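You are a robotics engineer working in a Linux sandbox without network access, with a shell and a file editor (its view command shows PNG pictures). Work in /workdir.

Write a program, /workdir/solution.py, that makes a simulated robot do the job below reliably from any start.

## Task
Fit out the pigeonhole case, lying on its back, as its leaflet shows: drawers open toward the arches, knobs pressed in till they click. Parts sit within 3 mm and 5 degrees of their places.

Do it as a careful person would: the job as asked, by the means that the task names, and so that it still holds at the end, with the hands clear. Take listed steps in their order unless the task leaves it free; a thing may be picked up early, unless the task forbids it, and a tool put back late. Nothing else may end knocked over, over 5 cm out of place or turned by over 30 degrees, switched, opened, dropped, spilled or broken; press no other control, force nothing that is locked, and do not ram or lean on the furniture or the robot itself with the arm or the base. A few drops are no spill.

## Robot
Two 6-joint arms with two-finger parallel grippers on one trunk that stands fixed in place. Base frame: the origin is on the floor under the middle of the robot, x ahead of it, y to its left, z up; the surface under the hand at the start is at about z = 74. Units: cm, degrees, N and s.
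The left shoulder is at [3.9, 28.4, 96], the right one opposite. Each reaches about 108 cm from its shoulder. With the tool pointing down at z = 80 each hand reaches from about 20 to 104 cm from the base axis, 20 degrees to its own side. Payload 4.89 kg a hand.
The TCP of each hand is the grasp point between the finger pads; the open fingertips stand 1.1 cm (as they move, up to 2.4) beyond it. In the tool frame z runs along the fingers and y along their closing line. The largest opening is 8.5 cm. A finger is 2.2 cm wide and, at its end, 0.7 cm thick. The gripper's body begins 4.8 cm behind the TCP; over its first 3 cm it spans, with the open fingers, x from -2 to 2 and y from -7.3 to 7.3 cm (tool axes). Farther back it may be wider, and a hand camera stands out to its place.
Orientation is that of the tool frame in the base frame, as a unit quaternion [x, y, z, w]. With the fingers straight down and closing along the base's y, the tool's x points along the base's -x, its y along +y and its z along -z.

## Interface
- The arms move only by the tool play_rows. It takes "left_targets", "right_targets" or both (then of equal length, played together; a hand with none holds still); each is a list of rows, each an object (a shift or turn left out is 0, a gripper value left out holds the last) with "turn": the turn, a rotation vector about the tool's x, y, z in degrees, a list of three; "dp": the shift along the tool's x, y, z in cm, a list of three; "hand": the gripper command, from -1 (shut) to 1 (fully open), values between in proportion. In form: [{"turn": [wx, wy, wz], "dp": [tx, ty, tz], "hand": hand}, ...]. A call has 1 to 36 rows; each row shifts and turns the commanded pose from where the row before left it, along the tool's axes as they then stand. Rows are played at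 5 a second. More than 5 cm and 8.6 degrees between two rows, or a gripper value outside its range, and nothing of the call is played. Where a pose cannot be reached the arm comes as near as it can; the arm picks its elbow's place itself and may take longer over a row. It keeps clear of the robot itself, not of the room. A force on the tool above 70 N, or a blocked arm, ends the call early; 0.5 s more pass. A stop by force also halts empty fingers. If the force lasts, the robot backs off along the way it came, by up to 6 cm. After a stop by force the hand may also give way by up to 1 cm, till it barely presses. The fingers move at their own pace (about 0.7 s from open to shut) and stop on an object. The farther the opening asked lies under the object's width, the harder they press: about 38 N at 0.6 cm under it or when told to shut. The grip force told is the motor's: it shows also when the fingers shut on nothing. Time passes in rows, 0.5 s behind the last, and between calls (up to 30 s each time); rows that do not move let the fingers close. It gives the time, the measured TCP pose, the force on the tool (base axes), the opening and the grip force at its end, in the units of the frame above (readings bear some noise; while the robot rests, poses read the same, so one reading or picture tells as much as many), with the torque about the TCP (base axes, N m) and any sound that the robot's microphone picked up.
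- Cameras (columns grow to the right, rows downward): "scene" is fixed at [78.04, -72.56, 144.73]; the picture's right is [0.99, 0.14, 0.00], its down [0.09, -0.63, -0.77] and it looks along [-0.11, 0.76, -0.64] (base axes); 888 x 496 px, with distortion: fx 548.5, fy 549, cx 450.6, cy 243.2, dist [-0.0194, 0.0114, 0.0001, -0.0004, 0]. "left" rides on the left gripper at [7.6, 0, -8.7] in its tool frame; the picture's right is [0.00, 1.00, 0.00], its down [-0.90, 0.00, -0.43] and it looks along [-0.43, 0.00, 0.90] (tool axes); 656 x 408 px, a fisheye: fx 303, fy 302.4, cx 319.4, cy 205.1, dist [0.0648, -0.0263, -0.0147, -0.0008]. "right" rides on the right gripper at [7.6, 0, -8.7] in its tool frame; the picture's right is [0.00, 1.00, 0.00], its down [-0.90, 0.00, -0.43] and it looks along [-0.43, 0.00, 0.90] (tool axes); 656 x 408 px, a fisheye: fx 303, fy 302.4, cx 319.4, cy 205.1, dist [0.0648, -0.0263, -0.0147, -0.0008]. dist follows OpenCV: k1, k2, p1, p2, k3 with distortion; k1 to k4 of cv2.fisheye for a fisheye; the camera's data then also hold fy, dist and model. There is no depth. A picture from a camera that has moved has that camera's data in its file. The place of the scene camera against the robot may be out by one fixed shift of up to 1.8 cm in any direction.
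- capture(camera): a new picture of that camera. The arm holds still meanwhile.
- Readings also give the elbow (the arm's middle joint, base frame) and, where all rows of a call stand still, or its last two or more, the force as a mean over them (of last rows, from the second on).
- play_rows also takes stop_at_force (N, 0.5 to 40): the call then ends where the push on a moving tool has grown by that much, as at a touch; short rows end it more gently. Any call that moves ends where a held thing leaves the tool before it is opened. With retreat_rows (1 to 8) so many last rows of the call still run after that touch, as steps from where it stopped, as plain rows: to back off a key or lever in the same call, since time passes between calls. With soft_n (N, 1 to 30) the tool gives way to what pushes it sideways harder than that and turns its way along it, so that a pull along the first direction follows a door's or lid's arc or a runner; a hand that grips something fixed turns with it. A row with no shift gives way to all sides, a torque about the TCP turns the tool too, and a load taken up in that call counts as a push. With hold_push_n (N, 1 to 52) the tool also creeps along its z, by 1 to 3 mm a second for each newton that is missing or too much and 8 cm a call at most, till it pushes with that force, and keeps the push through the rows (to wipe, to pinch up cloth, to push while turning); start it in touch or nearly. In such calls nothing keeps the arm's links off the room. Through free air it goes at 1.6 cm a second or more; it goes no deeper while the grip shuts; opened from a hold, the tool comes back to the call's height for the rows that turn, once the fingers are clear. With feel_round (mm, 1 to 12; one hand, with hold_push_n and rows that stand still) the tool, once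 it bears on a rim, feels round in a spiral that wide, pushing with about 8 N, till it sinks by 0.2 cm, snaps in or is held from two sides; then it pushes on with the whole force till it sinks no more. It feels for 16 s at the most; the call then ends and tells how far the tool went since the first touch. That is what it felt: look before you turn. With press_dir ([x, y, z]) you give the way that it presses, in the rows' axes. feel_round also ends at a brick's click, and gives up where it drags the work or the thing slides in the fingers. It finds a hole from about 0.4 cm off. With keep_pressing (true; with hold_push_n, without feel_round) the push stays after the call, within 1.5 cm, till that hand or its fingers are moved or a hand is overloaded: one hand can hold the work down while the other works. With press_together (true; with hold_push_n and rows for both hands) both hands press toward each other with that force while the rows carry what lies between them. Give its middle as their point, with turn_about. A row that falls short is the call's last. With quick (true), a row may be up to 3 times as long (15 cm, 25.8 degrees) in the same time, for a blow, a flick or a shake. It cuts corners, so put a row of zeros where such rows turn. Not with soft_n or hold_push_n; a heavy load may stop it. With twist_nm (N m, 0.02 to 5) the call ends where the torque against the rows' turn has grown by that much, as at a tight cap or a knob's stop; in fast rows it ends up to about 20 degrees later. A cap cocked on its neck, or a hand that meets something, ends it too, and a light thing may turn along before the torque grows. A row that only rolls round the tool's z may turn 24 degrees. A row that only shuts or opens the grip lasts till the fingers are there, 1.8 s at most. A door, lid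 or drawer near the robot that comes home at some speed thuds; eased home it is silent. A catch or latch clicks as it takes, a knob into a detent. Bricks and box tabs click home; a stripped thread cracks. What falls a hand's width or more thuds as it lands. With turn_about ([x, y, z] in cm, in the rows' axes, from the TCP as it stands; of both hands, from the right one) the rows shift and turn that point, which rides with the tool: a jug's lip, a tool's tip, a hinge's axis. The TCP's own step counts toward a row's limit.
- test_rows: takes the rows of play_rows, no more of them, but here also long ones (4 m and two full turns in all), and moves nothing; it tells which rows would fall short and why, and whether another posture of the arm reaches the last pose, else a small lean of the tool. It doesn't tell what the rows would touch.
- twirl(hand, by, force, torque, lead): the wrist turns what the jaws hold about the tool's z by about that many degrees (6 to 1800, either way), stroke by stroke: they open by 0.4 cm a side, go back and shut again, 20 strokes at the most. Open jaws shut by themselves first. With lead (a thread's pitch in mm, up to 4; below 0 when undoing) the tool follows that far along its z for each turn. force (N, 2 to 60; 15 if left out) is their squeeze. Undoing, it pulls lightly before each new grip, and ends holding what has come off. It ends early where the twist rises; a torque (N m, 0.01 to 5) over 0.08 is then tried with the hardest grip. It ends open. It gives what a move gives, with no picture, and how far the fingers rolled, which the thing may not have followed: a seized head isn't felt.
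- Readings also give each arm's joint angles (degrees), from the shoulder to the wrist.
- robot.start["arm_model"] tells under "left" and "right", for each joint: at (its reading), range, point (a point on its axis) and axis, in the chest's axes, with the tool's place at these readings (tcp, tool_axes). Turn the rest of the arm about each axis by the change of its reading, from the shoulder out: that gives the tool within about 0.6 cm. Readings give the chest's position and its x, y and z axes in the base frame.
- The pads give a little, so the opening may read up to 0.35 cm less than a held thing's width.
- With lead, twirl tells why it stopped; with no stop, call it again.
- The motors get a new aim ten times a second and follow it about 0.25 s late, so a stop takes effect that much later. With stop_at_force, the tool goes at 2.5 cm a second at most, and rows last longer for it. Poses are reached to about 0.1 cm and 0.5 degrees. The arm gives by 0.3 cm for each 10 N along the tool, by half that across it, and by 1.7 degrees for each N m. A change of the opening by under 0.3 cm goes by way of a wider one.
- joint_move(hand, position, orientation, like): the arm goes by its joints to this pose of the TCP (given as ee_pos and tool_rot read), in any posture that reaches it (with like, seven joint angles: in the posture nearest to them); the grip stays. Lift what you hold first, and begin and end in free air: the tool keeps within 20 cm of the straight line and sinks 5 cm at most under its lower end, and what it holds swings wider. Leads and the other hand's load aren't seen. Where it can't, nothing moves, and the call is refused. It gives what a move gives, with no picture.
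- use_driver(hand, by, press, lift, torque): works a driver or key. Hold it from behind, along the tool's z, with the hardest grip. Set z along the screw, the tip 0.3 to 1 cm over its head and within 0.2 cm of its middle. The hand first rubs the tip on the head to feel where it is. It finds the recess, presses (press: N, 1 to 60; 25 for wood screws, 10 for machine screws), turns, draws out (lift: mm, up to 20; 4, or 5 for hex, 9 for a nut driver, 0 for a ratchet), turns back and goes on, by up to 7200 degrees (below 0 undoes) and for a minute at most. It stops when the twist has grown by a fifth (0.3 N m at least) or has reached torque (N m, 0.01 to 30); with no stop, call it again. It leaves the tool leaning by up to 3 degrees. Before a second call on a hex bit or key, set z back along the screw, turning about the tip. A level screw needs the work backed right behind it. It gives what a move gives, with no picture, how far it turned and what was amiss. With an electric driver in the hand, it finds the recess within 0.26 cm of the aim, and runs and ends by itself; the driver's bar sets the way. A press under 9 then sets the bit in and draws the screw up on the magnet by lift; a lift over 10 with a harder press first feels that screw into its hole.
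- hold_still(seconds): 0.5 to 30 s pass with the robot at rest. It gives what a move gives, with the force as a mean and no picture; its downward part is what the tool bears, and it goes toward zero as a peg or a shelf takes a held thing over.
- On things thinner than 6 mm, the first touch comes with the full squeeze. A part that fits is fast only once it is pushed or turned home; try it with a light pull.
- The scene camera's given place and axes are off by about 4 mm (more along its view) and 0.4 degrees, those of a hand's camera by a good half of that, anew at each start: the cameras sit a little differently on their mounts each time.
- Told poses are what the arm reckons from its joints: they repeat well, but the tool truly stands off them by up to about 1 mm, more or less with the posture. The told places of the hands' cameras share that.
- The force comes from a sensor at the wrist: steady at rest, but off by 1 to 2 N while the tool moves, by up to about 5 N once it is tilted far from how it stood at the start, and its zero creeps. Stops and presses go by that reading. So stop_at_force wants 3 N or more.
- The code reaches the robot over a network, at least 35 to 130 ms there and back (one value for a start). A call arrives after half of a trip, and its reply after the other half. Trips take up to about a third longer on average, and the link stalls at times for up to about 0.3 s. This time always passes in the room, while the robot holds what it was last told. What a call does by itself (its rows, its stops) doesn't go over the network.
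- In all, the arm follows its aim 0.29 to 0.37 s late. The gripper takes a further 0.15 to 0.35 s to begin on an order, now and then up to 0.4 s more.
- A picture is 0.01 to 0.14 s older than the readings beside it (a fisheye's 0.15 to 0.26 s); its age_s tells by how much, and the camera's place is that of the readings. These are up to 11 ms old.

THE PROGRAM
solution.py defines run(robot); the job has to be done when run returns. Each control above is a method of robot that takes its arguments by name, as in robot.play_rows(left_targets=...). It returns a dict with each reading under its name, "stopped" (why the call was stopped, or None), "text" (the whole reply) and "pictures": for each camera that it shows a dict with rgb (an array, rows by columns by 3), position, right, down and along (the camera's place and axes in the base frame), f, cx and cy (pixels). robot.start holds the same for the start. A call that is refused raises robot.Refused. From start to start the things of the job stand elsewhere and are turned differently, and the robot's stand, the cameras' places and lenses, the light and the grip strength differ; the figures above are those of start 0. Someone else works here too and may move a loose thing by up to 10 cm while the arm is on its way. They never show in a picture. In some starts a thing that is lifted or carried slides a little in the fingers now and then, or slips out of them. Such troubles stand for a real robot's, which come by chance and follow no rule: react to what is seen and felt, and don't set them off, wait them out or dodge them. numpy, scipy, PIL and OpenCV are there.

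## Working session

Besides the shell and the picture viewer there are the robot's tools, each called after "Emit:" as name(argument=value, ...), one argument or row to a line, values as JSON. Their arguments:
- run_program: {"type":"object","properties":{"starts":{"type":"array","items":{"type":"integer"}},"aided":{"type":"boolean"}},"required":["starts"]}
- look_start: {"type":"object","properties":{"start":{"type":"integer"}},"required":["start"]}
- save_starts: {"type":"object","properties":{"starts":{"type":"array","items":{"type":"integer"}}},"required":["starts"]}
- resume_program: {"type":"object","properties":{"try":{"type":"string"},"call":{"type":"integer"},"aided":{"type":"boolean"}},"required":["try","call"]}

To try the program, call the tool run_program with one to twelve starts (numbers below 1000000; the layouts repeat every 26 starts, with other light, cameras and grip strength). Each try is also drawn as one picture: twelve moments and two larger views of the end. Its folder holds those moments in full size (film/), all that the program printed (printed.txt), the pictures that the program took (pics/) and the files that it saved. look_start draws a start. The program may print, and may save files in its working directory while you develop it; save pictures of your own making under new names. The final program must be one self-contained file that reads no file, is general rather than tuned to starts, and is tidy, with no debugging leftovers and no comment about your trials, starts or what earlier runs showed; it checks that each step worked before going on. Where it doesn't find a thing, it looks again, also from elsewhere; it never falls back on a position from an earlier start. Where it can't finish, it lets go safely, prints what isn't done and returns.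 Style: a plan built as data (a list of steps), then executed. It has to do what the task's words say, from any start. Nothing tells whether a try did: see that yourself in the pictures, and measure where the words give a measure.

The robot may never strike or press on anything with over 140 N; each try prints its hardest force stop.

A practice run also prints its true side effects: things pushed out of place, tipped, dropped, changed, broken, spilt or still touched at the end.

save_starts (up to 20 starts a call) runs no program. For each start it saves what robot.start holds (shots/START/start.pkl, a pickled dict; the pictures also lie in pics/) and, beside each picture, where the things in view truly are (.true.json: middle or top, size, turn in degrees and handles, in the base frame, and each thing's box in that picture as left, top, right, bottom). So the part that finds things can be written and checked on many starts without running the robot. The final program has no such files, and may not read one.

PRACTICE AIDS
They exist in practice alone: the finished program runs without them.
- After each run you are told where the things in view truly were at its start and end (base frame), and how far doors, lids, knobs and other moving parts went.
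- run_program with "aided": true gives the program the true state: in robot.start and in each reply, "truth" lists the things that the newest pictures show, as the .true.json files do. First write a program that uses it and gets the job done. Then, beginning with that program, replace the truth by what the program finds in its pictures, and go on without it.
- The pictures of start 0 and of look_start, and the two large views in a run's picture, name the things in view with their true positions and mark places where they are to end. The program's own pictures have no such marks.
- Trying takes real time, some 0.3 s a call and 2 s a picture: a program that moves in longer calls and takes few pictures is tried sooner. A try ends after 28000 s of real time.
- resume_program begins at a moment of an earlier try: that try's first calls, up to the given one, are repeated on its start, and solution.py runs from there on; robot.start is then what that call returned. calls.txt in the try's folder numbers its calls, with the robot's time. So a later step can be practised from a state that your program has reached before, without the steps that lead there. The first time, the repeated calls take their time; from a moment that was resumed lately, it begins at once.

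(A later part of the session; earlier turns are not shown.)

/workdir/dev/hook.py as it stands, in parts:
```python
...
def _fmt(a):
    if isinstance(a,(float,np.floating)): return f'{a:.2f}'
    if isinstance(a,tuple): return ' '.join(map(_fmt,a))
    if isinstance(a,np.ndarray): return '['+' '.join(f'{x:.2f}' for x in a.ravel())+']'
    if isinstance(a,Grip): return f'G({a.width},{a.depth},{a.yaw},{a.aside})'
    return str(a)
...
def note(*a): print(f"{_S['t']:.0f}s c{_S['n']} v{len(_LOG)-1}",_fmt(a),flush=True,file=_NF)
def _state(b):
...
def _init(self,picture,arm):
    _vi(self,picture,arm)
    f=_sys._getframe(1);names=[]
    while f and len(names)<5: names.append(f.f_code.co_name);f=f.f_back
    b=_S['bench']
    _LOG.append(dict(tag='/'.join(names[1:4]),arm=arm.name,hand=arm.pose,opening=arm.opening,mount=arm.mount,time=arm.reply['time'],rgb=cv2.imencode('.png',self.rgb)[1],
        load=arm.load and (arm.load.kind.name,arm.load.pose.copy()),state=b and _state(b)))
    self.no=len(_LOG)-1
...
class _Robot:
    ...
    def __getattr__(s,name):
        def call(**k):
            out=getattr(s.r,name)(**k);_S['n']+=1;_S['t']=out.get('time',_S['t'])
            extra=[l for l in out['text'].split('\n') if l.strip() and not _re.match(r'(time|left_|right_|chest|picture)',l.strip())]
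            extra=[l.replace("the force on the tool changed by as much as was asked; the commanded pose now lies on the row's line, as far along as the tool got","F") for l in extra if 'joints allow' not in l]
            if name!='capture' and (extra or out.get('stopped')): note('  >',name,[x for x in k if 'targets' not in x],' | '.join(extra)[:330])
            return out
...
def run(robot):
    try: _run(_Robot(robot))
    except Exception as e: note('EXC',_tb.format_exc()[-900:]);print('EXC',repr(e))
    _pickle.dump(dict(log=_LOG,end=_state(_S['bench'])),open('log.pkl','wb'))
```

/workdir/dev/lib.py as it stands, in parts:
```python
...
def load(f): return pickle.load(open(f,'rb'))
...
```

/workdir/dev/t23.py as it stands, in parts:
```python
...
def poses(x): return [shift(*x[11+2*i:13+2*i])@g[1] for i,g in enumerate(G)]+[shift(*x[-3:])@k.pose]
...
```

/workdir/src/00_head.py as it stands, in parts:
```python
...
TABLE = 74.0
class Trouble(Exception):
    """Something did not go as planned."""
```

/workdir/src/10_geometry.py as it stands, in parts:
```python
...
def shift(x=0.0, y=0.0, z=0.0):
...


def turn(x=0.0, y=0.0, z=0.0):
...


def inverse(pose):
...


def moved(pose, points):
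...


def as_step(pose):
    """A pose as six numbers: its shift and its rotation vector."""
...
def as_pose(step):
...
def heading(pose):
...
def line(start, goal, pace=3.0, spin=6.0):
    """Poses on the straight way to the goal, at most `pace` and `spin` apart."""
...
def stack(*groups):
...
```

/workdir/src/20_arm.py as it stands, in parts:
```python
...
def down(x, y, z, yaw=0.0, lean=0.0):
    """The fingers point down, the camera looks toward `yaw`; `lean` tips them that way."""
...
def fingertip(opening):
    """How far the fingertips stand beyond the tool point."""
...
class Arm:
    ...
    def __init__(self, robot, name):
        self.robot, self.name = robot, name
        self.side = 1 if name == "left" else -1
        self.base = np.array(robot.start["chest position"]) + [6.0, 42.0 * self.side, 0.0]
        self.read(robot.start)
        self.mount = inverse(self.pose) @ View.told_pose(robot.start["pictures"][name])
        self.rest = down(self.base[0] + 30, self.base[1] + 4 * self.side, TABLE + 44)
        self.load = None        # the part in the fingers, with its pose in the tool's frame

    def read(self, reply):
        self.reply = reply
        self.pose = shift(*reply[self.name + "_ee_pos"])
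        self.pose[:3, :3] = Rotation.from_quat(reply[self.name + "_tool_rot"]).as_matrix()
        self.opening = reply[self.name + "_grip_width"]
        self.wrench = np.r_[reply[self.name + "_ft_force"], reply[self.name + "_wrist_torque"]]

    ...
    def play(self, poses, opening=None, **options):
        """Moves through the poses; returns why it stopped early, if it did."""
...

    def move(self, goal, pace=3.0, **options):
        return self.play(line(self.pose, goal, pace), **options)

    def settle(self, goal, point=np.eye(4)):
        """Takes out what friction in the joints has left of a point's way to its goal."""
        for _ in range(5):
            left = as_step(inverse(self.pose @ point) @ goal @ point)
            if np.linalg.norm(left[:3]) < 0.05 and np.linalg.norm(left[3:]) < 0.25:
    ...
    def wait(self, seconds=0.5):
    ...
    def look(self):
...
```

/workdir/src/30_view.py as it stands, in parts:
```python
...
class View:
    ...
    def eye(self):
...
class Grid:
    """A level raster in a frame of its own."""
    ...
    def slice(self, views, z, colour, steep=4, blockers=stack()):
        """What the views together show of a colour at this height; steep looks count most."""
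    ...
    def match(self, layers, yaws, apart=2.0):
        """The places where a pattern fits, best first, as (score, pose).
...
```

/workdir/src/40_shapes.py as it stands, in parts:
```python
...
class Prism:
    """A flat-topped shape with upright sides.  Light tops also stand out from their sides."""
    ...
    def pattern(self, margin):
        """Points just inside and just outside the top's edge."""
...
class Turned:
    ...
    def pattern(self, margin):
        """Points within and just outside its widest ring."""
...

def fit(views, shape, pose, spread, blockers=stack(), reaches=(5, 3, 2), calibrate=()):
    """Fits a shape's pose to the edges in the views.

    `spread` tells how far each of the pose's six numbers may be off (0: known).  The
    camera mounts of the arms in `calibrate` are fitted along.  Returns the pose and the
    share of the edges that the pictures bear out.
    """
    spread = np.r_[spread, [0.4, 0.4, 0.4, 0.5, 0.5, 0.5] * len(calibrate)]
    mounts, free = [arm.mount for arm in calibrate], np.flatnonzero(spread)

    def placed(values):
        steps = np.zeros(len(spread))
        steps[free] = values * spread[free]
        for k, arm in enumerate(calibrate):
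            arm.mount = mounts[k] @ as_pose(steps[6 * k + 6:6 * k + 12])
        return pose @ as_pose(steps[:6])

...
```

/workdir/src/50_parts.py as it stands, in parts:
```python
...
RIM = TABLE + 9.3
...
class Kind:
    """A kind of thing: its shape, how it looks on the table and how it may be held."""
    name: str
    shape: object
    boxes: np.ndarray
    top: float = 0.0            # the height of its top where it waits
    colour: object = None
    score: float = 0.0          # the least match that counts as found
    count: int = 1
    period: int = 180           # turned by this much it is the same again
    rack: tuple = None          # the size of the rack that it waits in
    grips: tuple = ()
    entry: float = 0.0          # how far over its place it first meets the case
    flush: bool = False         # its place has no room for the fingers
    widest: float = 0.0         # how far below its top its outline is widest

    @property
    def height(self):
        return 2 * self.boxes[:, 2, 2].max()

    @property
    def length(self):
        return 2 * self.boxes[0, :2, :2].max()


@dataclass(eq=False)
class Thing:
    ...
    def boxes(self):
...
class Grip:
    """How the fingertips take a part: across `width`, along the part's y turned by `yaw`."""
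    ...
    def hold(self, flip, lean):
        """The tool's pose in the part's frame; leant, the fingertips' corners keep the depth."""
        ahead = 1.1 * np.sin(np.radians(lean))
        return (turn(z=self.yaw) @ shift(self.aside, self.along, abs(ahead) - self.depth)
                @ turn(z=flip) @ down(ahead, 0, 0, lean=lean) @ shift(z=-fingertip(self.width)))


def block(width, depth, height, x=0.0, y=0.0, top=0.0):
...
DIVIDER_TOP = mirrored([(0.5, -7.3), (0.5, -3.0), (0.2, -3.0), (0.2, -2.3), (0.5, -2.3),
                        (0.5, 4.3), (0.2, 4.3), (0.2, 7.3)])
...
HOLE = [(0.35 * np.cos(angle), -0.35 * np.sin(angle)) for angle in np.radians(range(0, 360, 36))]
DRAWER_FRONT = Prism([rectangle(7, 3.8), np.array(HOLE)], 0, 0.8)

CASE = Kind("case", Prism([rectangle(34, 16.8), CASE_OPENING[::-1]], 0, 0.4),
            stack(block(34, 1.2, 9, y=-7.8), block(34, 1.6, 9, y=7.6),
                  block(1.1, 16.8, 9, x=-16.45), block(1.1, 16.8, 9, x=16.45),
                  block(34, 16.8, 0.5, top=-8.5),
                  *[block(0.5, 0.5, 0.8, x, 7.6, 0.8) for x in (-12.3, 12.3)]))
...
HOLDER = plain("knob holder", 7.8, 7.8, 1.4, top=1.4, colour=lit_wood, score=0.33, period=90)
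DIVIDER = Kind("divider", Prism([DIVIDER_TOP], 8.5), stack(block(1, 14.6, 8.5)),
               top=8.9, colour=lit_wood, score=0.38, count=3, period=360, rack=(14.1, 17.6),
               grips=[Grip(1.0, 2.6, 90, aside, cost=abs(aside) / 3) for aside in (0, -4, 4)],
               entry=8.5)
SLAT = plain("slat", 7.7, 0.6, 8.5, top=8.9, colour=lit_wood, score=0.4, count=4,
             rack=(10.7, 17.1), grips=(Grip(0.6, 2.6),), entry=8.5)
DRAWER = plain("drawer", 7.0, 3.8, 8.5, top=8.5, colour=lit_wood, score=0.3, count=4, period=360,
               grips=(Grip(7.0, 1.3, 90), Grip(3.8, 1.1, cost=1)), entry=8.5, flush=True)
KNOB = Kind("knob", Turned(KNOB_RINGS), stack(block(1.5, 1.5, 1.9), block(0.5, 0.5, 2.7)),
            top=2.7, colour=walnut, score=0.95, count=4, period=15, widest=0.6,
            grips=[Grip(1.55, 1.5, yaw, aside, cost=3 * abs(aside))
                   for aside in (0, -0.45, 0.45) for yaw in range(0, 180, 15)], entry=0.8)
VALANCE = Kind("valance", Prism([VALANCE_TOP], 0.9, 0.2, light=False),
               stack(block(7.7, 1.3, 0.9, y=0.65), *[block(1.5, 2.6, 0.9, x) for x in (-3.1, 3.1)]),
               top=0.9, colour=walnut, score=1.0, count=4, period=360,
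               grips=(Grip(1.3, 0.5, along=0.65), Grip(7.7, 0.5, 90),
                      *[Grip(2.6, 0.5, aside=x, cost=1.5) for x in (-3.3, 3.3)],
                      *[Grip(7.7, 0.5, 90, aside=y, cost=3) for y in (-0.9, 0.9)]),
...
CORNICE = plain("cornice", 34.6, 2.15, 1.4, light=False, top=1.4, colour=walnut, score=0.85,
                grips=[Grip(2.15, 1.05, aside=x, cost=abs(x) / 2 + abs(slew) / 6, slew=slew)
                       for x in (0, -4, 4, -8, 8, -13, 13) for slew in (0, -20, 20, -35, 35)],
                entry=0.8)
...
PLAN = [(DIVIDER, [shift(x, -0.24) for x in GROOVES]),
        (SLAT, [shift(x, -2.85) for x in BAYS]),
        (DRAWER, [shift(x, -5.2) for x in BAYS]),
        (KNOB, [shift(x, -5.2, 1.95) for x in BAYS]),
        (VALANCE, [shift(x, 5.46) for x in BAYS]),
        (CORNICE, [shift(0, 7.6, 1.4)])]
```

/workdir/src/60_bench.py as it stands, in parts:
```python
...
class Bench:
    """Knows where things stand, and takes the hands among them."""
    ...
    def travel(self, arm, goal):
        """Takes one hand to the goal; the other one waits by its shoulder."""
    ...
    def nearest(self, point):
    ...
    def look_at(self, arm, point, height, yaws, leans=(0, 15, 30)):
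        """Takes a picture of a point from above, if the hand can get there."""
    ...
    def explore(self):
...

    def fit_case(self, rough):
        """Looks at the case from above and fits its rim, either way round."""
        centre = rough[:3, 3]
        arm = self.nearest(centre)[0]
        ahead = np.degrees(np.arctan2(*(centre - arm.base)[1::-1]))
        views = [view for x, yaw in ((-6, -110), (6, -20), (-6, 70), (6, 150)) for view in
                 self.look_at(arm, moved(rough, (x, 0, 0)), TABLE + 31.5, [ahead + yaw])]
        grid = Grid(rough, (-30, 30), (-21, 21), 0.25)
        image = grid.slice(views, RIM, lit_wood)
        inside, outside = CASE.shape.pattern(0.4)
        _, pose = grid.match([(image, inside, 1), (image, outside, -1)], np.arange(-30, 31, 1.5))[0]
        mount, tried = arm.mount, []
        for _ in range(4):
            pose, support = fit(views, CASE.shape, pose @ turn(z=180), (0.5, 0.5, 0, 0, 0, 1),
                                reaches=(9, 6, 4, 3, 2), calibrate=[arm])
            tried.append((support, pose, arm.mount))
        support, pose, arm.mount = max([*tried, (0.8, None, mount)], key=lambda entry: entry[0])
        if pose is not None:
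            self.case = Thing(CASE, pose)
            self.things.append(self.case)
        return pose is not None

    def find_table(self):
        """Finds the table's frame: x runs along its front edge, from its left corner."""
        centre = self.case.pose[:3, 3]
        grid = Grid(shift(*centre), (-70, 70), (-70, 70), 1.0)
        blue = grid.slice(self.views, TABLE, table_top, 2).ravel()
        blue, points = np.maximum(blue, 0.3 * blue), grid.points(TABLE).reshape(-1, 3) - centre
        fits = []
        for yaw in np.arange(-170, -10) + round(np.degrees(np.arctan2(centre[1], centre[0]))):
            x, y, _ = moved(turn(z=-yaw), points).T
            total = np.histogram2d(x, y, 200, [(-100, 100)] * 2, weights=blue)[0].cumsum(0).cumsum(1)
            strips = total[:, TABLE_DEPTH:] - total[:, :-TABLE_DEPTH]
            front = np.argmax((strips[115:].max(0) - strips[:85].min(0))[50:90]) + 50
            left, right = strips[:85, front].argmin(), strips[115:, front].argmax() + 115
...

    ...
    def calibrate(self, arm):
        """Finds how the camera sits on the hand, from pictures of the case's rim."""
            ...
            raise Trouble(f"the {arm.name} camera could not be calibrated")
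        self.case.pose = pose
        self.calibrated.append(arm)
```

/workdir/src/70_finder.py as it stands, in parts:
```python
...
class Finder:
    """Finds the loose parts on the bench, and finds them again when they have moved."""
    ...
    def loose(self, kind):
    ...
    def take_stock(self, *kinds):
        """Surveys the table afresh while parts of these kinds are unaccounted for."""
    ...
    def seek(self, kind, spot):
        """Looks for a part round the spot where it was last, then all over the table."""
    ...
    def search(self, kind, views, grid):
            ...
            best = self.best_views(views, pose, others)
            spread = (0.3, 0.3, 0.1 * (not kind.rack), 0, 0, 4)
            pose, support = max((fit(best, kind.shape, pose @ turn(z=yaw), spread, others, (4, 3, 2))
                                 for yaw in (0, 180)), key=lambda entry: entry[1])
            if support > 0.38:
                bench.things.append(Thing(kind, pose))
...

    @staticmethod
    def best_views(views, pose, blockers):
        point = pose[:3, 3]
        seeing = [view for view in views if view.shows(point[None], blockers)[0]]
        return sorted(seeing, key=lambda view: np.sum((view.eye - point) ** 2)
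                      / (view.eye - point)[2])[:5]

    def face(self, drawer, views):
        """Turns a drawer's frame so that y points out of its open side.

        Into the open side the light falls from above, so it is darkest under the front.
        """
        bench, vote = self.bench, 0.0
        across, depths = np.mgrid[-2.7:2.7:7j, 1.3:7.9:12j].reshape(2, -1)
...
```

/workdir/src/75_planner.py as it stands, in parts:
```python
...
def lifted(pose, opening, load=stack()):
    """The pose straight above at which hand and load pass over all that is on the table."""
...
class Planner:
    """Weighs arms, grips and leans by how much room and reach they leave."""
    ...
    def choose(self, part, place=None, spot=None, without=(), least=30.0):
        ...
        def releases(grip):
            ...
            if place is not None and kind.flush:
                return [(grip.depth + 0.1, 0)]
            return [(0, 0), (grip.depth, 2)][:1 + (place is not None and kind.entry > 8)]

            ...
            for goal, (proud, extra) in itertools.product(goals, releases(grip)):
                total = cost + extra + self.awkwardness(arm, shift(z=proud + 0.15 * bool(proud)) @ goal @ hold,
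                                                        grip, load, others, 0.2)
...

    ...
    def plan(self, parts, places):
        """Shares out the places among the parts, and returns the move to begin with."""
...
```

```bash
cd /workdir && export OMP_NUM_THREADS=1 && python - <<'E'
def sub(f,*pairs):
    s=open(f).read()
    for a,b in pairs:
        assert s.count(a)==1,(f,a,s.count(a))
        s=s.replace(a,b)
    open(f,'w').write(s)
open('dev/sub.py','w').write('''def sub(f,*pairs):
    f='/workdir/src/'+f;s=open(f).read()
    for a,b in pairs:
        assert s.count(a)==1,(f,a,s.count(a))
        s=s.replace(a,b)
    open(f,'w').write(s)
def between(f,a,b,new):
    f='/workdir/src/'+f;s=open(f).read();i=s.index(a);j=s.index(b,i) if b else len(s)
    open(f,'w').write(s[:i]+new+s[j:])
''')
exec(open('dev/sub.py').read())
sub('20_arm.py',('''        self.read(robot.start)
''','''        self.clicked = False
        self.read(robot.start)
'''),('''        self.reply = reply
''','''        self.reply = reply
        self.clicked |= any(sound in reply["text"] for sound in ("snap", "click"))
'''),('''    def move(self, goal, pace=3.0, **options):
        return self.play(line(self.pose, goal, pace), **options)
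''','''    def move(self, goal, pace=3.0, **options):
        return self.play(line(self.pose, goal, pace), **options)

    def step(self, *poses):
        """Moves and then rests for a moment, which steadies the force that is read."""
        self.play([*poses, poses[-1], poses[-1]])
'''))
sub('40_shapes.py',("reaches=(5, 3, 2), calibrate=()):","reaches=(5, 3, 2), calibrate=(),\n        pivot=np.eye(4)):"),
('''    `spread` tells how far each of the pose's six numbers may be off (0: known).  The
    camera mounts''','''    `spread` tells how far the pose may be off along and about the axes of `pivot` (0: not
    at all).  The camera mounts'''),
('''of the arms in `calibrate` are fitted along.  Returns the pose and the
    share of the edges that the pictures bear out.''','''of the arms in `calibrate` are fitted along.  Returns the
    pose and the share of the edges that the pictures bear out.'''),
("return pose @ as_pose(steps[:6])","return pose @ pivot @ as_pose(steps[:6]) @ inverse(pivot)"))
sub('50_parts.py',('''    @property
    def swing(self):
        """How the part moves as the fingers shut."""
        pivot = turn(z=self.yaw) @ shift(self.aside, self.along)
        return pivot @ turn(z=self.slew) @ inverse(pivot)
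''','''    @property
    def pivot(self):
        """The middle of the pads in the part's frame, with y along the closing line."""
        return turn(z=self.yaw) @ shift(self.aside, self.along, -self.depth / 2)

    @property
    def swing(self):
        """How the part moves as the fingers shut."""
        return self.pivot @ turn(z=self.slew) @ inverse(self.pivot)
'''),('''        return (turn(z=self.yaw) @ shift(self.aside, self.along, abs(ahead) - self.depth)
                @ turn(z=flip) @ down(ahead, 0, 0, lean=lean) @ shift(z=-fingertip(self.width)))''',
'''        return (self.pivot @ turn(z=flip) @ down(ahead, 0, abs(ahead) - self.depth / 2, lean=lean)
                @ shift(z=-fingertip(self.width)))'''),
("for yaw in range(0, 180, 15)], entry=0.8)","for yaw in range(0, 180, 15)], entry=0.7)"),
("shift(x, -5.2, 1.95)","shift(x, -5.2, 2.0)"),("shift(x, 5.46)","shift(x, 5.45)"),
("DRAWER_FRONT = ","DIVIDER_EDGE = Prism([DIVIDER_TOP], 0, 0.2)\nDRAWER_FRONT = "),
("stack(block(1.5, 1.5, 1.9), block(0.5, 0.5, 2.7))","stack(block(1.5, 1.5, 2.0), block(0.5, 0.5, 2.7))"),
("Grip(1.55, 1.5,","Grip(1.6, 1.5,"))
sub('75_planner.py',("return [(grip.depth + 0.1, 0)]","return [(grip.depth, 0)]"),("proud + 0.15 * bool(proud)","proud + 0.25 * bool(proud)"))
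between('60_bench.py','    def fit_case(self, rough):','    def find_table','''    def fit_case(self, rough):
        """Looks at the case from above and fits its rim; the first time, either way round."""
        centre, first = rough[:3, 3], self.case is None
        arm = self.nearest(centre)[0]
        ahead = np.degrees(np.arctan2(*(centre - arm.base)[1::-1]))
        views = [view for x, yaw in ((-6, -110), (6, -20), (-6, 70), (6, 150)) for view in
                 self.look_at(arm, moved(rough, (x, 0, 0)), TABLE + 31.5, [ahead + yaw])]
        grid = Grid(rough, (-30, 30), (-21, 21), 0.25)
        image = grid.slice(views, RIM, lit_wood)
        inside, outside = CASE.shape.pattern(0.4)
        _, pose = grid.match([(image, inside, 1), (image, outside, -1)], np.arange(-30, 31, 1.5))[0]
        mount, tried = arm.mount, []
        for _ in range(4):
            pose, support = fit(views, CASE.shape, pose @ turn(z=180 * first), (0.5, 0.5, 0, 0, 0, 1),
                                reaches=(9, 6, 4, 3, 2), calibrate=[arm] * first)
            tried.append((support, pose, arm.mount))
        support, pose, arm.mount = max([*tried, (0.8 if first else 0.5, None, mount)],
                                       key=lambda entry: entry[0])
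        if pose is not None:
            self.place_case(pose)
        return pose is not None

    def place_case(self, pose):
        """Notes where the case stands; what is fitted in it goes along."""
        if self.case is None:
            self.case = Thing(CASE, pose, True)
            self.things.append(self.case)
        change = pose @ inverse(self.case.pose)
        for thing in self.things:
            if thing.fitted:
                thing.pose = change @ thing.pose

''')
sub('60_bench.py',("        self.case.pose = pose\n        self.calibrated","        self.place_case(pose)\n        self.calibrated"))
sub('70_finder.py',('''            spread = (0.3, 0.3, 0.1 * (not kind.rack), 0, 0, 4)
            pose, support = max((fit(best, kind.shape, pose @ turn(z=yaw), spread, others, (4, 3, 2))
                                 for yaw in (0, 180)), key=lambda entry: entry[1])
''','''            pose, support = max((self.measure(best, kind, pose @ turn(z=yaw), others, 4)
                                 for yaw in (0, 180)), key=lambda entry: entry[1])
'''),('''    @staticmethod
    def best_views''','''    @staticmethod
    def measure(views, kind, pose, blockers, reach):
        """Fits a part that stands on its foot: on the table, unless it is plainly higher."""
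        spread = np.array([0.3, 0.3, 0.1 * (not kind.rack), 0, 0, 3 * (kind is not KNOB)])
        pose, support = fit(views, kind.shape, pose, spread, blockers, (reach, 4, 3, 2))
        above = pose[2, 3] - TABLE - kind.top
        if above > 0.18:
            return pose, support
        return fit(views, kind.shape, shift(z=-above) @ pose, spread * (1, 1, 0, 0, 0, 1),
                   blockers, (3, 2))

    @staticmethod
    def best_views'''))
E
cat > src/80_fitter.py <<'E'
# -------------------------------------------------------------------- fitting the parts

# Ways to try a part that does not go in: along x, along y, and with its ends swung apart.
NUDGES = [(0, 0, 0), *sorted(itertools.product((0, 1, -1), repeat=3), key=np.linalg.norm)[:19]]
SHAKES = [(0, 0, 1), (0, 0, -1), (0, 1, 0), (0, -1, 0), (1, 0, 0), (-1, 0, 0), (0, 0, 0)]


def nudge(kind, way, size):
    x, y, swing = np.array(way) * size
    return shift(x, y) @ turn(z=np.degrees(swing / max(kind.length / 2, 4.5)))


class Fitter:
    """Works through the plan, one part at a time."""

    def __init__(self, bench):
        self.bench, self.finder, self.planner = bench, Finder(bench), Planner(bench)

    # ---- taking a part up and setting it down

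    def pick(self, move):
        """Looks at the part on the way down to it, grips it and lifts it."""
        bench, arm, part, grip = self.bench, move.arm, move.part, move.grip
        kind, others, views = part.kind, bench.boxes(part), []
        if kind is CORNICE and move.place is not None:
            for x in (-13, 13):
                views += bench.look_at(arm, moved(part.pose, (x, 0, 0)), TABLE + 18,
                                       heading(part.pose) + np.array([90, -90, 45, -45, 0, 180]))
        bench.travel(arm, lifted(part.pose @ grip.swing @ move.hold, grip.opening))
        arm.grip(grip.opening)
        for descend in (True, False):
            views.append(arm.look())
            pose, support = self.finder.measure(views, kind, part.pose, others, 6)
            seen = fit(views[-1:], kind.shape, pose, (0.1, 0.1, 0, 0, 0, 0), others, (3,))[1]
            note("pick", support, seen, as_step(inverse(part.pose) @ pose))
            if min(support, seen) < 0.4:
                raise Trouble(f"the {kind.name} is not where it was")
            part.pose = pose
            grasp = pose @ grip.swing @ move.hold
            if descend:
                near = shift(z=grip.depth + 1.0) @ grasp
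                way = line(arm.pose, shift(z=arm.pose[2, 3] - grasp[2, 3]) @ grasp)
                if arm.play(way + line(way[-1], near, 0.5) + line(near, grasp, 0.2), stop_at_force=5):
                    raise Trouble(f"the fingers met something beside the {kind.name}")
        arm.settle(grasp)
        arm.grip(0)
        off = as_step(inverse(grasp) @ arm.pose) * (1, 0, 1, 0, 1, 0)
        self.check_held(move)
        arm.load = Thing(kind, inverse(move.hold @ as_pose(off)))
        bench.things.remove(part)
        note("shut", arm.opening, off, self.in_hand(move, arm.look(), arm.load.pose)[1])
        clear = shift(z=2.5) @ arm.pose
        arm.play(line(arm.pose, clear, 0.5)
                 + line(clear, lifted(clear, grip.opening, arm.load.boxes), 1.5))
        self.check_held(move)

    @staticmethod
    def holds(move):
        return abs(move.arm.opening + 0.05 - move.grip.width) < 0.35

    def check_held(self, move):
        if not self.holds(move):
            raise Trouble(f"the {move.part.kind.name} is not in the fingers")

    def in_hand(self, move, view, seat):
        """Measures how the part sits between the fingers."""
        kind = move.part.kind
        spread = (0.1, 0.03, 0.05, 1 * (kind is KNOB), 1, 0)
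        pose, support = fit([view], kind.shape, view.hand @ seat, spread, self.bench.boxes(),
                            (6, 4, 3, 2), pivot=move.grip.pivot)
        note("held", support, as_step(inverse(view.hand @ seat) @ pose))
        return inverse(view.hand) @ pose, support

    def let_go(self, move, fitted):
        """Opens the fingers and raises them just over the part, which it returns."""
        arm = move.arm
        part = Thing(arm.load.kind, arm.pose @ arm.load.pose, fitted)
        self.bench.things.append(part)
        arm.load = None
        arm.grip(move.grip.opening)
        arm.move(shift(z=move.grip.depth + 1.5) @ arm.pose, 1.0)
        return part

    def set_down(self, move, spot):
        """Puts the part on the table, or back into its rack."""
        arm, kind = move.arm, move.part.kind
        entry = 1.5 if kind.rack else 0.2
        over = shift(z=entry + 0.8) @ spot @ inverse(arm.load.pose)
        self.bench.travel(arm, lifted(over, move.grip.opening, arm.load.boxes))
        self.check_held(move)
        arm.move(over, 0.5, stop_at_force=5)
        self.feel_in(arm, spot, entry, -0.3)
        self.check_held(move)
        self.let_go(move, False).pose = spot

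    # ---- putting it in

    def sight(self, view, place):
        """Measures the case anew, and the parts round a place; returns where the part belongs."""
        bench, case, kind = self.bench, self.bench.case, view.arm.load.kind
        blockers = stack(view.hand @ view.arm.load.boxes,
                         *[thing.boxes for thing in bench.things if thing.kind is KNOB])
        pose, support = fit([view], CASE.shape, case.pose, (0.15, 0.15, 0, 0, 0, 0.4), blockers)
        note("case", support, as_step(inverse(case.pose) @ pose))
        if support < 0.35:
            raise Trouble("the case is not where it was")
        bench.place_case(pose)
        home = case.pose @ place
        if kind is KNOB:
            front = case.pose @ shift(*place[:2, 3])
            pose, support = fit([view], DRAWER_FRONT, front, (0.1, 0.1, 0, 0, 0, 0.5), blockers, (4, 3, 2))
            note("front", support, as_step(inverse(front) @ pose))
            return shift(*(pose - front)[:3, 3]) @ home
        if kind not in (SLAT, DRAWER, VALANCE):
            return home
        plays = np.zeros((2, 2))        # how the dividers on either side sit in their grooves
        for thing in bench.things:
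            aside = moved(inverse(home), thing.pose[:3, 3])[0]
            if thing.kind is DIVIDER and abs(aside) < 5:
                thing.pose, support = fit([view], DIVIDER_EDGE, thing.pose, (0.05, 0.1, 0, 0, 0, 0.2),
                                          blockers, (4, 3, 2))
                x, y, _ = moved(inverse(case.pose), thing.pose[:3, 3])
                plays[int(aside > 0)] = np.clip((x - 8.2 * round(x / 8.2), y + 0.2), -0.12, 0.12)
                note("  divider", support, x, y)
        plays[:, 1] *= 1 if kind is SLAT else 0.5
        return home @ shift(*plays.mean(0)) @ turn(z=np.degrees((plays[1, 1] - plays[0, 1]) / 7.8))

    @staticmethod
    def feel_in(arm, home, entry, end):
        """Lowers the part from `entry` to `end` over its home, giving way where it is pushed.

        Where it stops short it is shaken a little.  Returns how high it has come to rest.
        """
        kind = arm.load.kind
        foot, aim = (pose @ shift(z=-kind.height) for pose in (arm.load.pose, home))
        arm.settle(shift(z=entry + 0.3) @ aim @ inverse(foot), foot)
        arm.wait()
        free, touched, heights, shakes = arm.wrench, False, [], 0
        for _ in range(70):
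            now = arm.pose @ foot
            height = now[2, 3] - aim[2, 3]
            force, torque = np.split(arm.wrench - free, 2)
            firm = 3 if height > entry - 0.5 else 6
            press = max(force[2], 18 * abs(torque @ arm.pose[:3, 1]) * (firm < 6))
            note("   feel", as_step(inverse(aim) @ now), force, torque)
            heights = heights + [height] if press > 0.6 * firm else []
            stalled = len(heights) > 2 and heights[-3] - height < 0.04
            if height < end + 0.05 or (stalled and (shakes > 1 or height < max(end, 0) + 0.15)):
                break
            if stalled:
                note("   shake")
                shakes, heights = shakes + 1, []
                arm.step(*[now @ nudge(kind, way, 0.1 + 0.06 * shakes) @ inverse(foot)
                           for way in SHAKES for _ in range(2)])
                continue
            touched = touched or press > 1.5 or height < entry - 0.3
            if touched:
                twist = 100 * torque[2] + np.cross(arm.pose[:3, 3] - now[:3, 3], force)[2]
                push = np.r_[force[:2], twist / max(kind.length / 2, 6)]
                goal = shift(*0.025 * (push - push.clip(-0.6, 0.6)).clip(-4, 4)[:2]) @ now
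                goal = goal @ nudge(kind, (0, 0, 1), 0.02 * (push - push.clip(-0.8, 0.8)).clip(-2, 2)[2])
            else:
                goal = now @ as_pose(0.7 * as_step(inverse(now) @ shift(z=height) @ aim))
            if max(end, 0) + 0.6 < height < entry - 0.5 and press < 4:
                goal = shift(z=-min(2.5, height - max(end, 0) - 0.3)) @ goal
                arm.play(line(arm.pose, goal @ inverse(foot), 0.3) + [goal @ inverse(foot)] * 2,
                         stop_at_force=8)
            else:
                sink = np.clip(0.03 * (firm + 0.5 - press), -0.05, min(0.12, height - end))
                arm.step(shift(z=-sink) @ goal @ inverse(foot))
        return height

    def insert(self, move):
        """Brings the part over its place, aims it by sight and feels it in."""
        bench, arm, kind, seat = self.bench, move.arm, move.part.kind, move.arm.load.pose
        turned = turn(z=45 * round((heading(move.goal) - heading(bench.case.pose)) / 45))
        home = bench.case.pose @ move.place @ turned

        def tool(height):
            return shift(z=height) @ home @ inverse(arm.load.pose)

        bench.travel(arm, lifted(tool(kind.entry + 2.5), move.grip.opening, arm.load.boxes))
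        for way in [None, *NUDGES]:
            self.check_held(move)
            view = arm.look()
            arm.load.pose = self.in_hand(move, view, seat)[0]
            home = self.sight(view, move.place) @ turned
            if way is None:
                arm.move(tool(kind.entry + 0.7), 0.5, stop_at_force=6)
                continue
            arm.clicked = False
            height = self.feel_in(arm, home @ nudge(kind, way, 0.22), kind.entry, move.proud or -0.3)
            note("rest", way, height)
            if height < move.proud + min(0.3, (kind.entry - move.proud) / 2 - 0.05):
                self.check_held(move)
                return home
            arm.move(shift(z=kind.entry + 0.7 - height) @ arm.pose, 0.4)
        raise Trouble(f"the {kind.name} does not go in")

    @staticmethod
    def click_in(arm):
        """Presses the knob harder and harder till it clicks."""
        for force in (8, 14, 22, 30):
            if arm.clicked:
                return
            arm.play([arm.pose] * 6, hold_push_n=force, press_dir=(-arm.pose[2, :3]).tolist())
            note("press", force, arm.pose[2, 3], arm.wrench)
        if not arm.clicked:
            raise Trouble("the knob does not click")

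    @staticmethod
    def push_home(arm, part, home):
        """Pushes a part down with the shut fingers; returns how far it still stands proud."""
        arm.grip(0)
        corner = shift(1.1 * np.clip(-10 * arm.pose[2, 0], -1, 1), 0, fingertip(0))
        spot = moved(home, part.kind.boxes[0, :3, 3] * (1, 1, 0))
        goal = shift(*spot - (arm.pose @ corner)[:3, 3]) @ arm.pose
        arm.move(shift(z=arm.pose[2, 3] - goal[2, 3]) @ goal)
        for size in (0, 0.15, 0.3, 0.45):
            if size:
                arm.step(*[shift(*home[:3, :2] @ way[:2] * size) @ arm.pose
                           for way in SHAKES[2:] for _ in range(2)])
            arm.move(shift(z=goal[2, 3] - 0.2 - arm.pose[2, 3]) @ arm.pose, 0.15, stop_at_force=4)
            height = arm.pose[2, 3] - goal[2, 3]
            note("push", height, arm.wrench)
            if height < 0.2:
                break
        arm.move(shift(z=1.5) @ arm.pose, 1.0)
        return height

    def fit_in(self, move):
        arm, kind = move.arm, move.part.kind
        home = self.insert(move)
        if kind is KNOB:
            self.click_in(arm)
        part = self.let_go(move, True)
        height = self.push_home(arm, part, home) if move.proud else 0.0
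        note("placed", height, arm.look() is None)
        if height > 0.25:
            part.pose, part.fitted = shift(z=height) @ home, False
            raise Trouble(f"the {kind.name} stands proud")
        part.pose = home

    # ---- one step of the plan

    def withdraw(self, arm):
        arm.move(lifted(arm.pose, arm.opening, arm.load.boxes if arm.load else stack()), 1.5)

    def recover(self, move):
        """After a mishap: empties the hand, and finds again what may have moved."""
        bench, arm, part = self.bench, move.arm, move.part
        if arm.load and self.holds(move):
            self.withdraw(arm)
            self.set_down(move, part.pose @ move.grip.swing)
            self.withdraw(arm)
            bench.fit_case(bench.case.pose)
            return
        spot = (arm.pose @ arm.load.pose if arm.load else part.pose)[:3, 3]
        lost = arm.load or part in bench.things
        arm.load = None
        arm.grip(move.grip.opening)
        self.withdraw(arm)
        if lost:
            bench.things = [thing for thing in bench.things if thing is not part]
            self.finder.seek(part.kind, spot)

    def work(self, kind, places):
        """Fits a part of this kind in each of the places, and strikes those off."""
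        bench, mishaps = self.bench, 0
        self.finder.take_stock(kind)
        while places:
            if not self.finder.loose(kind):
                raise Trouble(f"no {kind.name} was found")
            move = self.planner.plan(self.finder.loose(kind), places)
            note("move", kind.name, move.place is None or move.place[0, 3], move.arm.name, move.part.pose[:3, 3], move.grip, heading(move.hold), np.degrees(np.arcsin(move.hold[2, 0])), move.cost)
            bench.calibrate(move.arm)
            try:
                self.pick(move)
                if move.place is None:
                    self.set_down(move, move.goal)
                else:
                    self.fit_in(move)
                    places[:] = [place for place in places if place is not move.place]
                self.withdraw(move.arm)
            except Trouble as trouble:
                note("trouble", trouble)
                mishaps += 1
                self.planner.shunned.append(move)
                self.recover(move)
                if mishaps > 5:
                    raise


def run(robot):
    bench = Bench(robot)
    fitter = Fitter(bench)
    steps = [(kind, list(places)) for kind, places in PLAN]
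    try:
        bench.explore()
        fitter.finder.take_stock(DIVIDER, SLAT, DRAWER, HOLDER, CORNICE, VALANCE)
        for kind, places in steps:
            fitter.work(kind, places)
    except Trouble as trouble:
        print(f"Stopped: {trouble}.  Not fitted:",
              ", ".join(f"{len(places)} x {kind.name}" for kind, places in steps if places))
    bench.travel(bench.active, bench.active.rest)
E
python - <<'E'
s=open('/workdir/dev/hook.py').read()
s=s.replace("state=b and _state(b)))","state=b and _state(b),truth=_S.get('truth')))")
s=s.replace("            extra=[l for","            if name=='capture': _S['truth']=out.get('truth')\n            extra=[l for")
s=s.replace("f'G({a.width},{a.depth},{a.yaw},{a.aside})'","f'G({a.width},{a.yaw},{a.aside},{a.slew})'")
s=s.replace("    _pickle.dump(","    note('END')\n    _pickle.dump(")
open('/workdir/dev/hook.py','w').write(s)
E
sh dev/mk.sh; python dev/t27.py 0 15; sed -i 's/Thing({.case.:CASE,.leaflet.:LEAFLET}\[k\],p)/Thing({"case":CASE,"leaflet":LEAFLET}[k],p,k=="case")/' dev/lib.py; python dev/t13.py 2>&1 | tail -3
```

```text
0: DIV l l l SLA r r r l-10 DRA l l l l KNO l l r-10 r-30(3) VAL rw rw l-10w r20a3.3w(4) COR r 6s
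15: DIV l l l SLA r r r r-20(3) DRA r r r r KNO r r r r-40(5) VAL r rw r-10w r40(4) COR r-40s-35(10)> r 8s
```

Emit:
run_program(
  starts=[0,1,3,6,9,15],
  aided=true,
)

```text
start 0: the program ran to its end; ended at 1815 s after 1173 calls; force stops 0; side effects: none; picture: runs/018_start0/film.png
truly, at the start (base frame, cm): pigeonhole case middle [64.9, 12.9, 79.2], turned -45.0 degrees; grooved divider middle [41.9, 37.0, 78.6], turned -45.0 degrees; grooved divider middle [45.3, 33.6, 78.6], turned -45.0 degrees; grooved divider middle [48.7, 30.2, 78.6], turned -45.0 degrees; shelf slat middle [79.7, -9.4, 78.6], turned -45.0 degrees; stamp drawer middle [28.6, 25.4, 78.2], turned -107.0 degrees; arched valance middle [46.8, 13.8, 74.4], turned 128.0 degrees; shelf slat middle [82.8, -6.3, 78.6], turned -45.0 degrees; stamp drawer middle [40.2, 9.5, 78.2], turned 38.0 degrees; arched valance middle [62.2, -15.7, 74.4], turned -10.0 degrees; shelf slat middle [85.9, -3.2, 78.6], turned -45.0 degrees; stamp drawer middle [33.9, 18.2, 78.2], turned -55.0 degrees; arched valance middle [59.2, -4.2, 74.4], turned -30.0 degrees; shelf slat middle [89.0, -0.1, 78.6], turned -45.0 degrees; stamp drawer middle [49.1, 1.0, 78.2], turned 127.0 degrees; arched valance middle [74.5, -9.1, 74.4], turned 137.0 degrees
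truly, at the end (base frame, cm): pigeonhole case middle [64.8, 12.8, 79.2], turned -45.0 degrees; grooved divider middle [70.5, 6.9, 79.0], turned -45.0 degrees; grooved divider middle [64.8, 12.7, 79.0], turned -45.0 degrees; grooved divider middle [58.8, 18.4, 79.0], turned -45.0 degrees; shelf slat middle [59.9, 13.7, 79.0], turned 136.0 degrees; stamp drawer middle [69.8, 0.5, 79.0], turned -45.0 degrees; arched valance middle [71.6, 13.8, 82.8], turned -45.0 degrees; shelf slat middle [65.7, 7.9, 79.0], turned -45.0 degrees; stamp drawer middle [52.5, 17.9, 79.0], turned -45.0 degrees; arched valance middle [77.4, 8.0, 82.8], turned -45.0 degrees; shelf slat middle [71.5, 2.1, 79.0], turned -45.0 degrees; stamp drawer middle [58.3, 12.0, 79.0], turned -45.0 degrees; arched valance middle [60.0, 25.4, 82.8], turned -45.0 degrees; shelf slat middle [54.1, 19.5, 79.0], turned -46.0 degrees; stamp drawer middle [64.1, 6.2, 79.0], turned -45.0 degrees; arched valance middle [65.5, 19.9, 77.7], turned -45.0 degrees

start 1: the program ran to its end; ended at 1583 s after 1031 calls; force stops 0; side effects: none; picture: runs/018_start1/film.png
truly, at the start (base frame, cm): pigeonhole case middle [72.0, 5.8, 79.2], turned -45.0 degrees; grooved divider middle [49.0, 29.9, 78.6], turned -45.0 degrees; grooved divider middle [52.4, 26.5, 78.6], turned -45.0 degrees; grooved divider middle [55.8, 23.1, 78.6], turned -45.0 degrees; shelf slat middle [86.8, -16.5, 78.6], turned -45.0 degrees; stamp drawer middle [34.2, 12.1, 78.2], turned -36.0 degrees; arched valance middle [61.0, -14.6, 74.4], turned -9.0 degrees; shelf slat middle [89.9, -13.4, 78.6], turned -45.0 degrees; stamp drawer middle [43.1, 15.4, 78.2], turned 167.0 degrees; arched valance middle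 [56.9, -0.9, 74.4], turned 99.0 degrees; shelf slat middle [93.0, -10.3, 78.6], turned -45.0 degrees; stamp drawer middle [45.1, 4.5, 78.2], turned 137.0 degrees; arched valance middle [65.2, -9.0, 74.4], turned -42.0 degrees; shelf slat middle [96.1, -7.1, 78.6], turned -45.0 degrees; stamp drawer middle [78.6, 20.1, 78.2], turned -28.0 degrees; arched valance middle [74.6, -14.7, 74.4], turned -24.0 degrees
truly, at the end (base frame, cm): pigeonhole case middle [72.0, 5.8, 79.2], turned -45.0 degrees; grooved divider middle [77.6, -0.2, 79.0], turned -45.0 degrees; grooved divider middle [71.9, 5.7, 79.0], turned -45.0 degrees; grooved divider middle [66.0, 11.4, 79.0], turned -45.0 degrees; shelf slat middle [72.9, 0.9, 79.0], turned -45.0 degrees; stamp drawer middle [71.3, -0.8, 79.0], turned -45.0 degrees; arched valance middle [78.7, 6.8, 82.8], turned -45.0 degrees; shelf slat middle [78.6, -4.9, 79.0], turned -45.0 degrees; stamp drawer middle [65.4, 5.1, 79.0], turned -45.0 degrees; arched valance middle [72.9, 12.5, 82.8], turned -45.0 degrees; shelf slat middle [67.0, 6.7, 79.0], turned -44.0 degrees; stamp drawer middle [59.5, 10.8, 79.0], turned -45.0 degrees; arched valance middle [67.1, 18.4, 82.8], turned -45.0 degrees; shelf slat middle [61.2, 12.4, 79.0], turned -45.0 degrees; stamp drawer middle [76.9, -6.6, 79.0], turned -45.0 degrees; arched valance middle [84.5, 0.9, 82.8], turned -44.0 degrees
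Stopped: no valance can be taken to its place.  Not fitted: 1 x valance, 1 x cornice

start 3: the program ran to its end; ended at 10391 s after 7533 calls; force stops 0; side effects: none; picture: runs/018_start3/film.png
truly, at the start (base frame, cm): pigeonhole case middle [67.9, 9.7, 79.2], turned -54.0 degrees; grooved divider middle [41.9, 29.9, 78.6], turned -45.0 degrees; grooved divider middle [45.3, 26.5, 78.6], turned -45.0 degrees; grooved divider middle [48.7, 23.1, 78.6], turned -45.0 degrees; shelf slat middle [79.7, -16.5, 78.6], turned -45.0 degrees; stamp drawer middle [29.3, 17.8, 78.2], turned -94.0 degrees; arched valance middle [54.8, -2.6, 74.4], turned 132.0 degrees; shelf slat middle [82.8, -13.4, 78.6], turned -45.0 degrees; stamp drawer middle [36.2, 11.3, 78.2], turned -123.0 degrees; arched valance middle [63.8, -23.3, 74.4], turned -126.0 degrees; shelf slat middle [85.9, -10.3, 78.6], turned -45.0 degrees; stamp drawer middle [45.8, 0.6, 78.2], turned 33.0 degrees; arched valance middle [61.0, -9.8, 74.4], turned -46.0 degrees; shelf slat middle [89.0, -7.1, 78.6], turned -45.0 degrees; stamp drawer middle [50.6, -10.5, 78.2], turned -13.0 degrees; arched valance middle [69.7, -18.7, 74.4], turned -54.0 degrees
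truly, at the end (base frame, cm): pigeonhole case middle [67.7, 9.6, 79.2], turned -55.0 degrees; grooved divider middle [72.2, 2.7, 79.0], turned -55.0 degrees; grooved divider middle [67.6, 9.5, 79.0], turned -55.0 degrees; grooved divider middle [62.9, 16.2, 79.0], turned -55.0 degrees; shelf slat middle [67.7, 4.6, 79.0], turned -56.0 degrees; stamp drawer middle [29.3, 17.8, 78.2], turned -94.0 degrees; arched valance middle [54.8, -2.6, 74.4], turned 132.0 degrees; shelf slat middle [81.7, -12.2, 79.3], turned -45.0 degrees; stamp drawer middle [36.2, 11.3, 78.2], turned -123.0 degrees; arched valance middle [63.8, -23.3, 74.4], turned -126.0 degrees; shelf slat middle [63.0, 11.4, 79.0], turned -55.0 degrees; stamp drawer middle [45.8, 0.6, 78.2], turned 33.0 degrees; arched valance middle [61.0, -9.8, 74.4], turned -46.0 degrees; shelf slat middle [89.0, -7.1, 78.6], turned -45.0 degrees; stamp drawer middle [50.6, -10.5, 78.2], turned -13.0 degrees; arched valance middle [69.7, -18.7, 74.4], turned -54.0 degrees
Stopped: the slat does not go in.  Not fitted: 2 x slat, 4 x drawer, 4 x knob, 4 x valance, 1 x cornice

start 6: the program ran to its end; ended at 1650 s after 1117 calls; force stops 0; side effects: none; picture: runs/018_start6/film.png
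truly, at the start (base frame, cm): pigeonhole case middle [60.0, -51.8, 79.2], turned -90.0 degrees; grooved divider middle [60.8, -18.5, 78.6], turned -90.0 degrees; grooved divider middle [60.8, -23.3, 78.6], turned -90.0 degrees; grooved divider middle [60.8, -28.1, 78.6], turned -90.0 degrees; shelf slat middle [54.7, -78.0, 78.6], turned -90.0 degrees; stamp drawer middle [42.7, -32.9, 78.2], turned 44.0 degrees; arched valance middle [43.1, -63.0, 74.4], turned -27.0 degrees; shelf slat middle [59.1, -78.0, 78.6], turned -90.0 degrees; stamp drawer middle [41.1, -19.9, 78.2], turned -147.0 degrees; arched valance middle [43.5, -74.9, 74.4], turned 17.0 degrees; shelf slat middle [63.5, -78.0, 78.6], turned -90.0 degrees; stamp drawer middle [76.6, -33.5, 78.2], turned 99.0 degrees; arched valance middle [42.2, -53.1, 74.4], turned 4.0 degrees; shelf slat middle [67.9, -78.0, 78.6], turned -90.0 degrees; stamp drawer middle [44.1, -42.9, 78.2], turned 165.0 degrees; arched valance middle [53.2, -91.4, 74.4], turned 139.0 degrees
truly, at the end (base frame, cm): pigeonhole case middle [60.0, -51.8, 79.2], turned -90.0 degrees; grooved divider middle [59.8, -60.0, 79.0], turned -90.0 degrees; grooved divider middle [59.7, -51.8, 79.0], turned -90.0 degrees; grooved divider middle [59.9, -43.6, 79.0], turned -90.0 degrees; shelf slat middle [57.1, -55.9, 79.0], turned -90.0 degrees; stamp drawer middle [54.8, -39.4, 79.0], turned -89.0 degrees; arched valance middle [65.4, -47.7, 82.8], turned -91.0 degrees; shelf slat middle [57.1, -64.1, 79.0], turned -90.0 degrees; stamp drawer middle [54.7, -64.0, 79.0], turned -90.0 degrees; arched valance middle [65.5, -55.9, 82.8], turned -90.0 degrees; shelf slat middle [57.2, -39.5, 79.0], turned -89.0 degrees; stamp drawer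 middle [54.8, -47.6, 79.0], turned -90.0 degrees; arched valance middle [65.5, -39.5, 82.8], turned -90.0 degrees; shelf slat middle [57.2, -47.7, 79.0], turned -92.0 degrees; stamp drawer middle [54.9, -55.9, 79.0], turned -90.0 degrees; arched valance middle [65.5, -64.1, 82.8], turned -89.0 degrees

start 9: the program ran to its end; ended at 1852 s after 1196 calls; force stops 0; side effects: none; picture: runs/018_start9/film.png
truly, at the start (base frame, cm): pigeonhole case middle [68.4, 16.4, 79.2], turned -45.0 degrees; grooved divider middle [45.5, 40.5, 78.6], turned -45.0 degrees; grooved divider middle [48.9, 37.1, 78.6], turned -45.0 degrees; grooved divider middle [52.3, 33.7, 78.6], turned -45.0 degrees; shelf slat middle [83.2, -5.9, 78.6], turned -45.0 degrees; stamp drawer middle [29.4, 26.2, 78.2], turned -104.0 degrees; arched valance middle [39.5, 22.9, 74.4], turned 2.0 degrees; shelf slat middle [86.3, -2.8, 78.6], turned -45.0 degrees; stamp drawer middle [45.5, 15.4, 78.2], turned -40.0 degrees; arched valance middle [70.0, -11.7, 74.4], turned -33.0 degrees; shelf slat middle [89.4, 0.4, 78.6], turned -45.0 degrees; stamp drawer middle [50.9, 1.9, 78.2], turned -58.0 degrees; arched valance middle [64.5, -0.9, 74.4], turned -72.0 degrees; shelf slat middle [92.6, 3.5, 78.6], turned -45.0 degrees; stamp drawer middle [54.2, 11.3, 78.2], turned -42.0 degrees; arched valance middle [107.3, -10.6, 74.4], turned 129.0 degrees
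truly, at the end (base frame, cm): pigeonhole case middle [68.4, 16.4, 79.2], turned -45.0 degrees; grooved divider middle [74.0, 10.4, 79.0], turned -45.0 degrees; grooved divider middle [68.3, 16.3, 79.0], turned -45.0 degrees; grooved divider middle [62.5, 22.0, 79.0], turned -45.0 degrees; shelf slat middle [63.5, 17.3, 79.0], turned -45.0 degrees; stamp drawer middle [73.4, 4.0, 79.0], turned -45.0 degrees; arched valance middle [63.6, 28.9, 82.8], turned -45.0 degrees; shelf slat middle [75.1, 5.7, 79.0], turned 136.0 degrees; stamp drawer middle [61.8, 15.6, 79.0], turned -46.0 degrees; arched valance middle [75.2, 17.4, 82.8], turned -45.0 degrees; shelf slat middle [69.3, 11.5, 79.0], turned -46.0 degrees; stamp drawer middle [67.6, 9.8, 79.0], turned -45.0 degrees; arched valance middle [69.3, 23.1, 82.8], turned -45.0 degrees; shelf slat middle [57.7, 23.1, 79.0], turned -45.0 degrees; stamp drawer middle [56.0, 21.4, 79.0], turned -45.0 degrees; arched valance middle [81.0, 11.5, 82.8], turned -44.0 degrees

start 15: the program ran to its end; ended at 2393 s after 1588 calls; force stops 0; side effects: none; picture: runs/018_start15/film.png
truly, at the start (base frame, cm): pigeonhole case middle [68.4, 2.3, 79.2], turned -45.0 degrees; grooved divider middle [45.5, 26.4, 78.6], turned -45.0 degrees; grooved divider middle [48.9, 23.0, 78.6], turned -45.0 degrees; grooved divider middle [52.3, 19.6, 78.6], turned -45.0 degrees; shelf slat middle [83.2, -20.0, 78.6], turned -45.0 degrees; stamp drawer middle [33.0, 16.6, 78.2], turned -161.0 degrees; arched valance middle [70.9, -21.6, 74.4], turned 138.0 degrees; shelf slat middle [86.3, -16.9, 78.6], turned -45.0 degrees; stamp drawer middle [35.4, 6.7, 78.2], turned 154.0 degrees; arched valance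 middle [67.3, -26.7, 74.4], turned -47.0 degrees; shelf slat middle [89.4, -13.8, 78.6], turned -45.0 degrees; stamp drawer middle [44.5, 0.3, 78.2], turned 114.0 degrees; arched valance middle [64.2, -13.9, 74.4], turned -59.0 degrees; shelf slat middle [92.6, -10.7, 78.6], turned -45.0 degrees; stamp drawer middle [54.4, -7.1, 78.2], turned -50.0 degrees; arched valance middle [98.2, -3.9, 74.4], turned 73.0 degrees
truly, at the end (base frame, cm): pigeonhole case middle [68.4, 2.1, 79.2], turned -46.0 degrees; grooved divider middle [42.0, 22.1, 82.0], turned -43.0 degrees; grooved divider middle [68.2, 1.9, 79.0], turned -46.0 degrees; grooved divider middle [62.6, 7.9, 79.0], turned -46.0 degrees; shelf slat middle [83.2, -20.0, 78.6], turned -45.0 degrees; stamp drawer middle [32.6, 16.4, 78.2], turned -163.0 degrees; arched valance middle [70.9, -21.6, 74.4], turned 138.0 degrees; shelf slat middle [86.3, -16.9, 78.6], turned -45.0 degrees; stamp drawer middle [35.4, 6.7, 78.2], turned 154.0 degrees; arched valance middle [67.3, -26.7, 74.4], turned -47.0 degrees; shelf slat middle [89.4, -13.8, 78.6], turned -45.0 degrees; stamp drawer middle [44.5, 0.3, 78.2], turned 114.0 degrees; arched valance middle [64.2, -13.9, 74.4], turned -59.0 degrees; shelf slat middle [92.6, -10.7, 78.6], turned -45.0 degrees; stamp drawer middle [54.4, -7.1, 78.2], turned -50.0 degrees; arched valance middle [98.2, -3.9, 74.4], turned 73.0 degrees
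Stopped: no divider was found.  Not fitted: 1 x divider, 4 x slat, 4 x drawer, 4 x knob, 4 x valance, 1 x cornice
```

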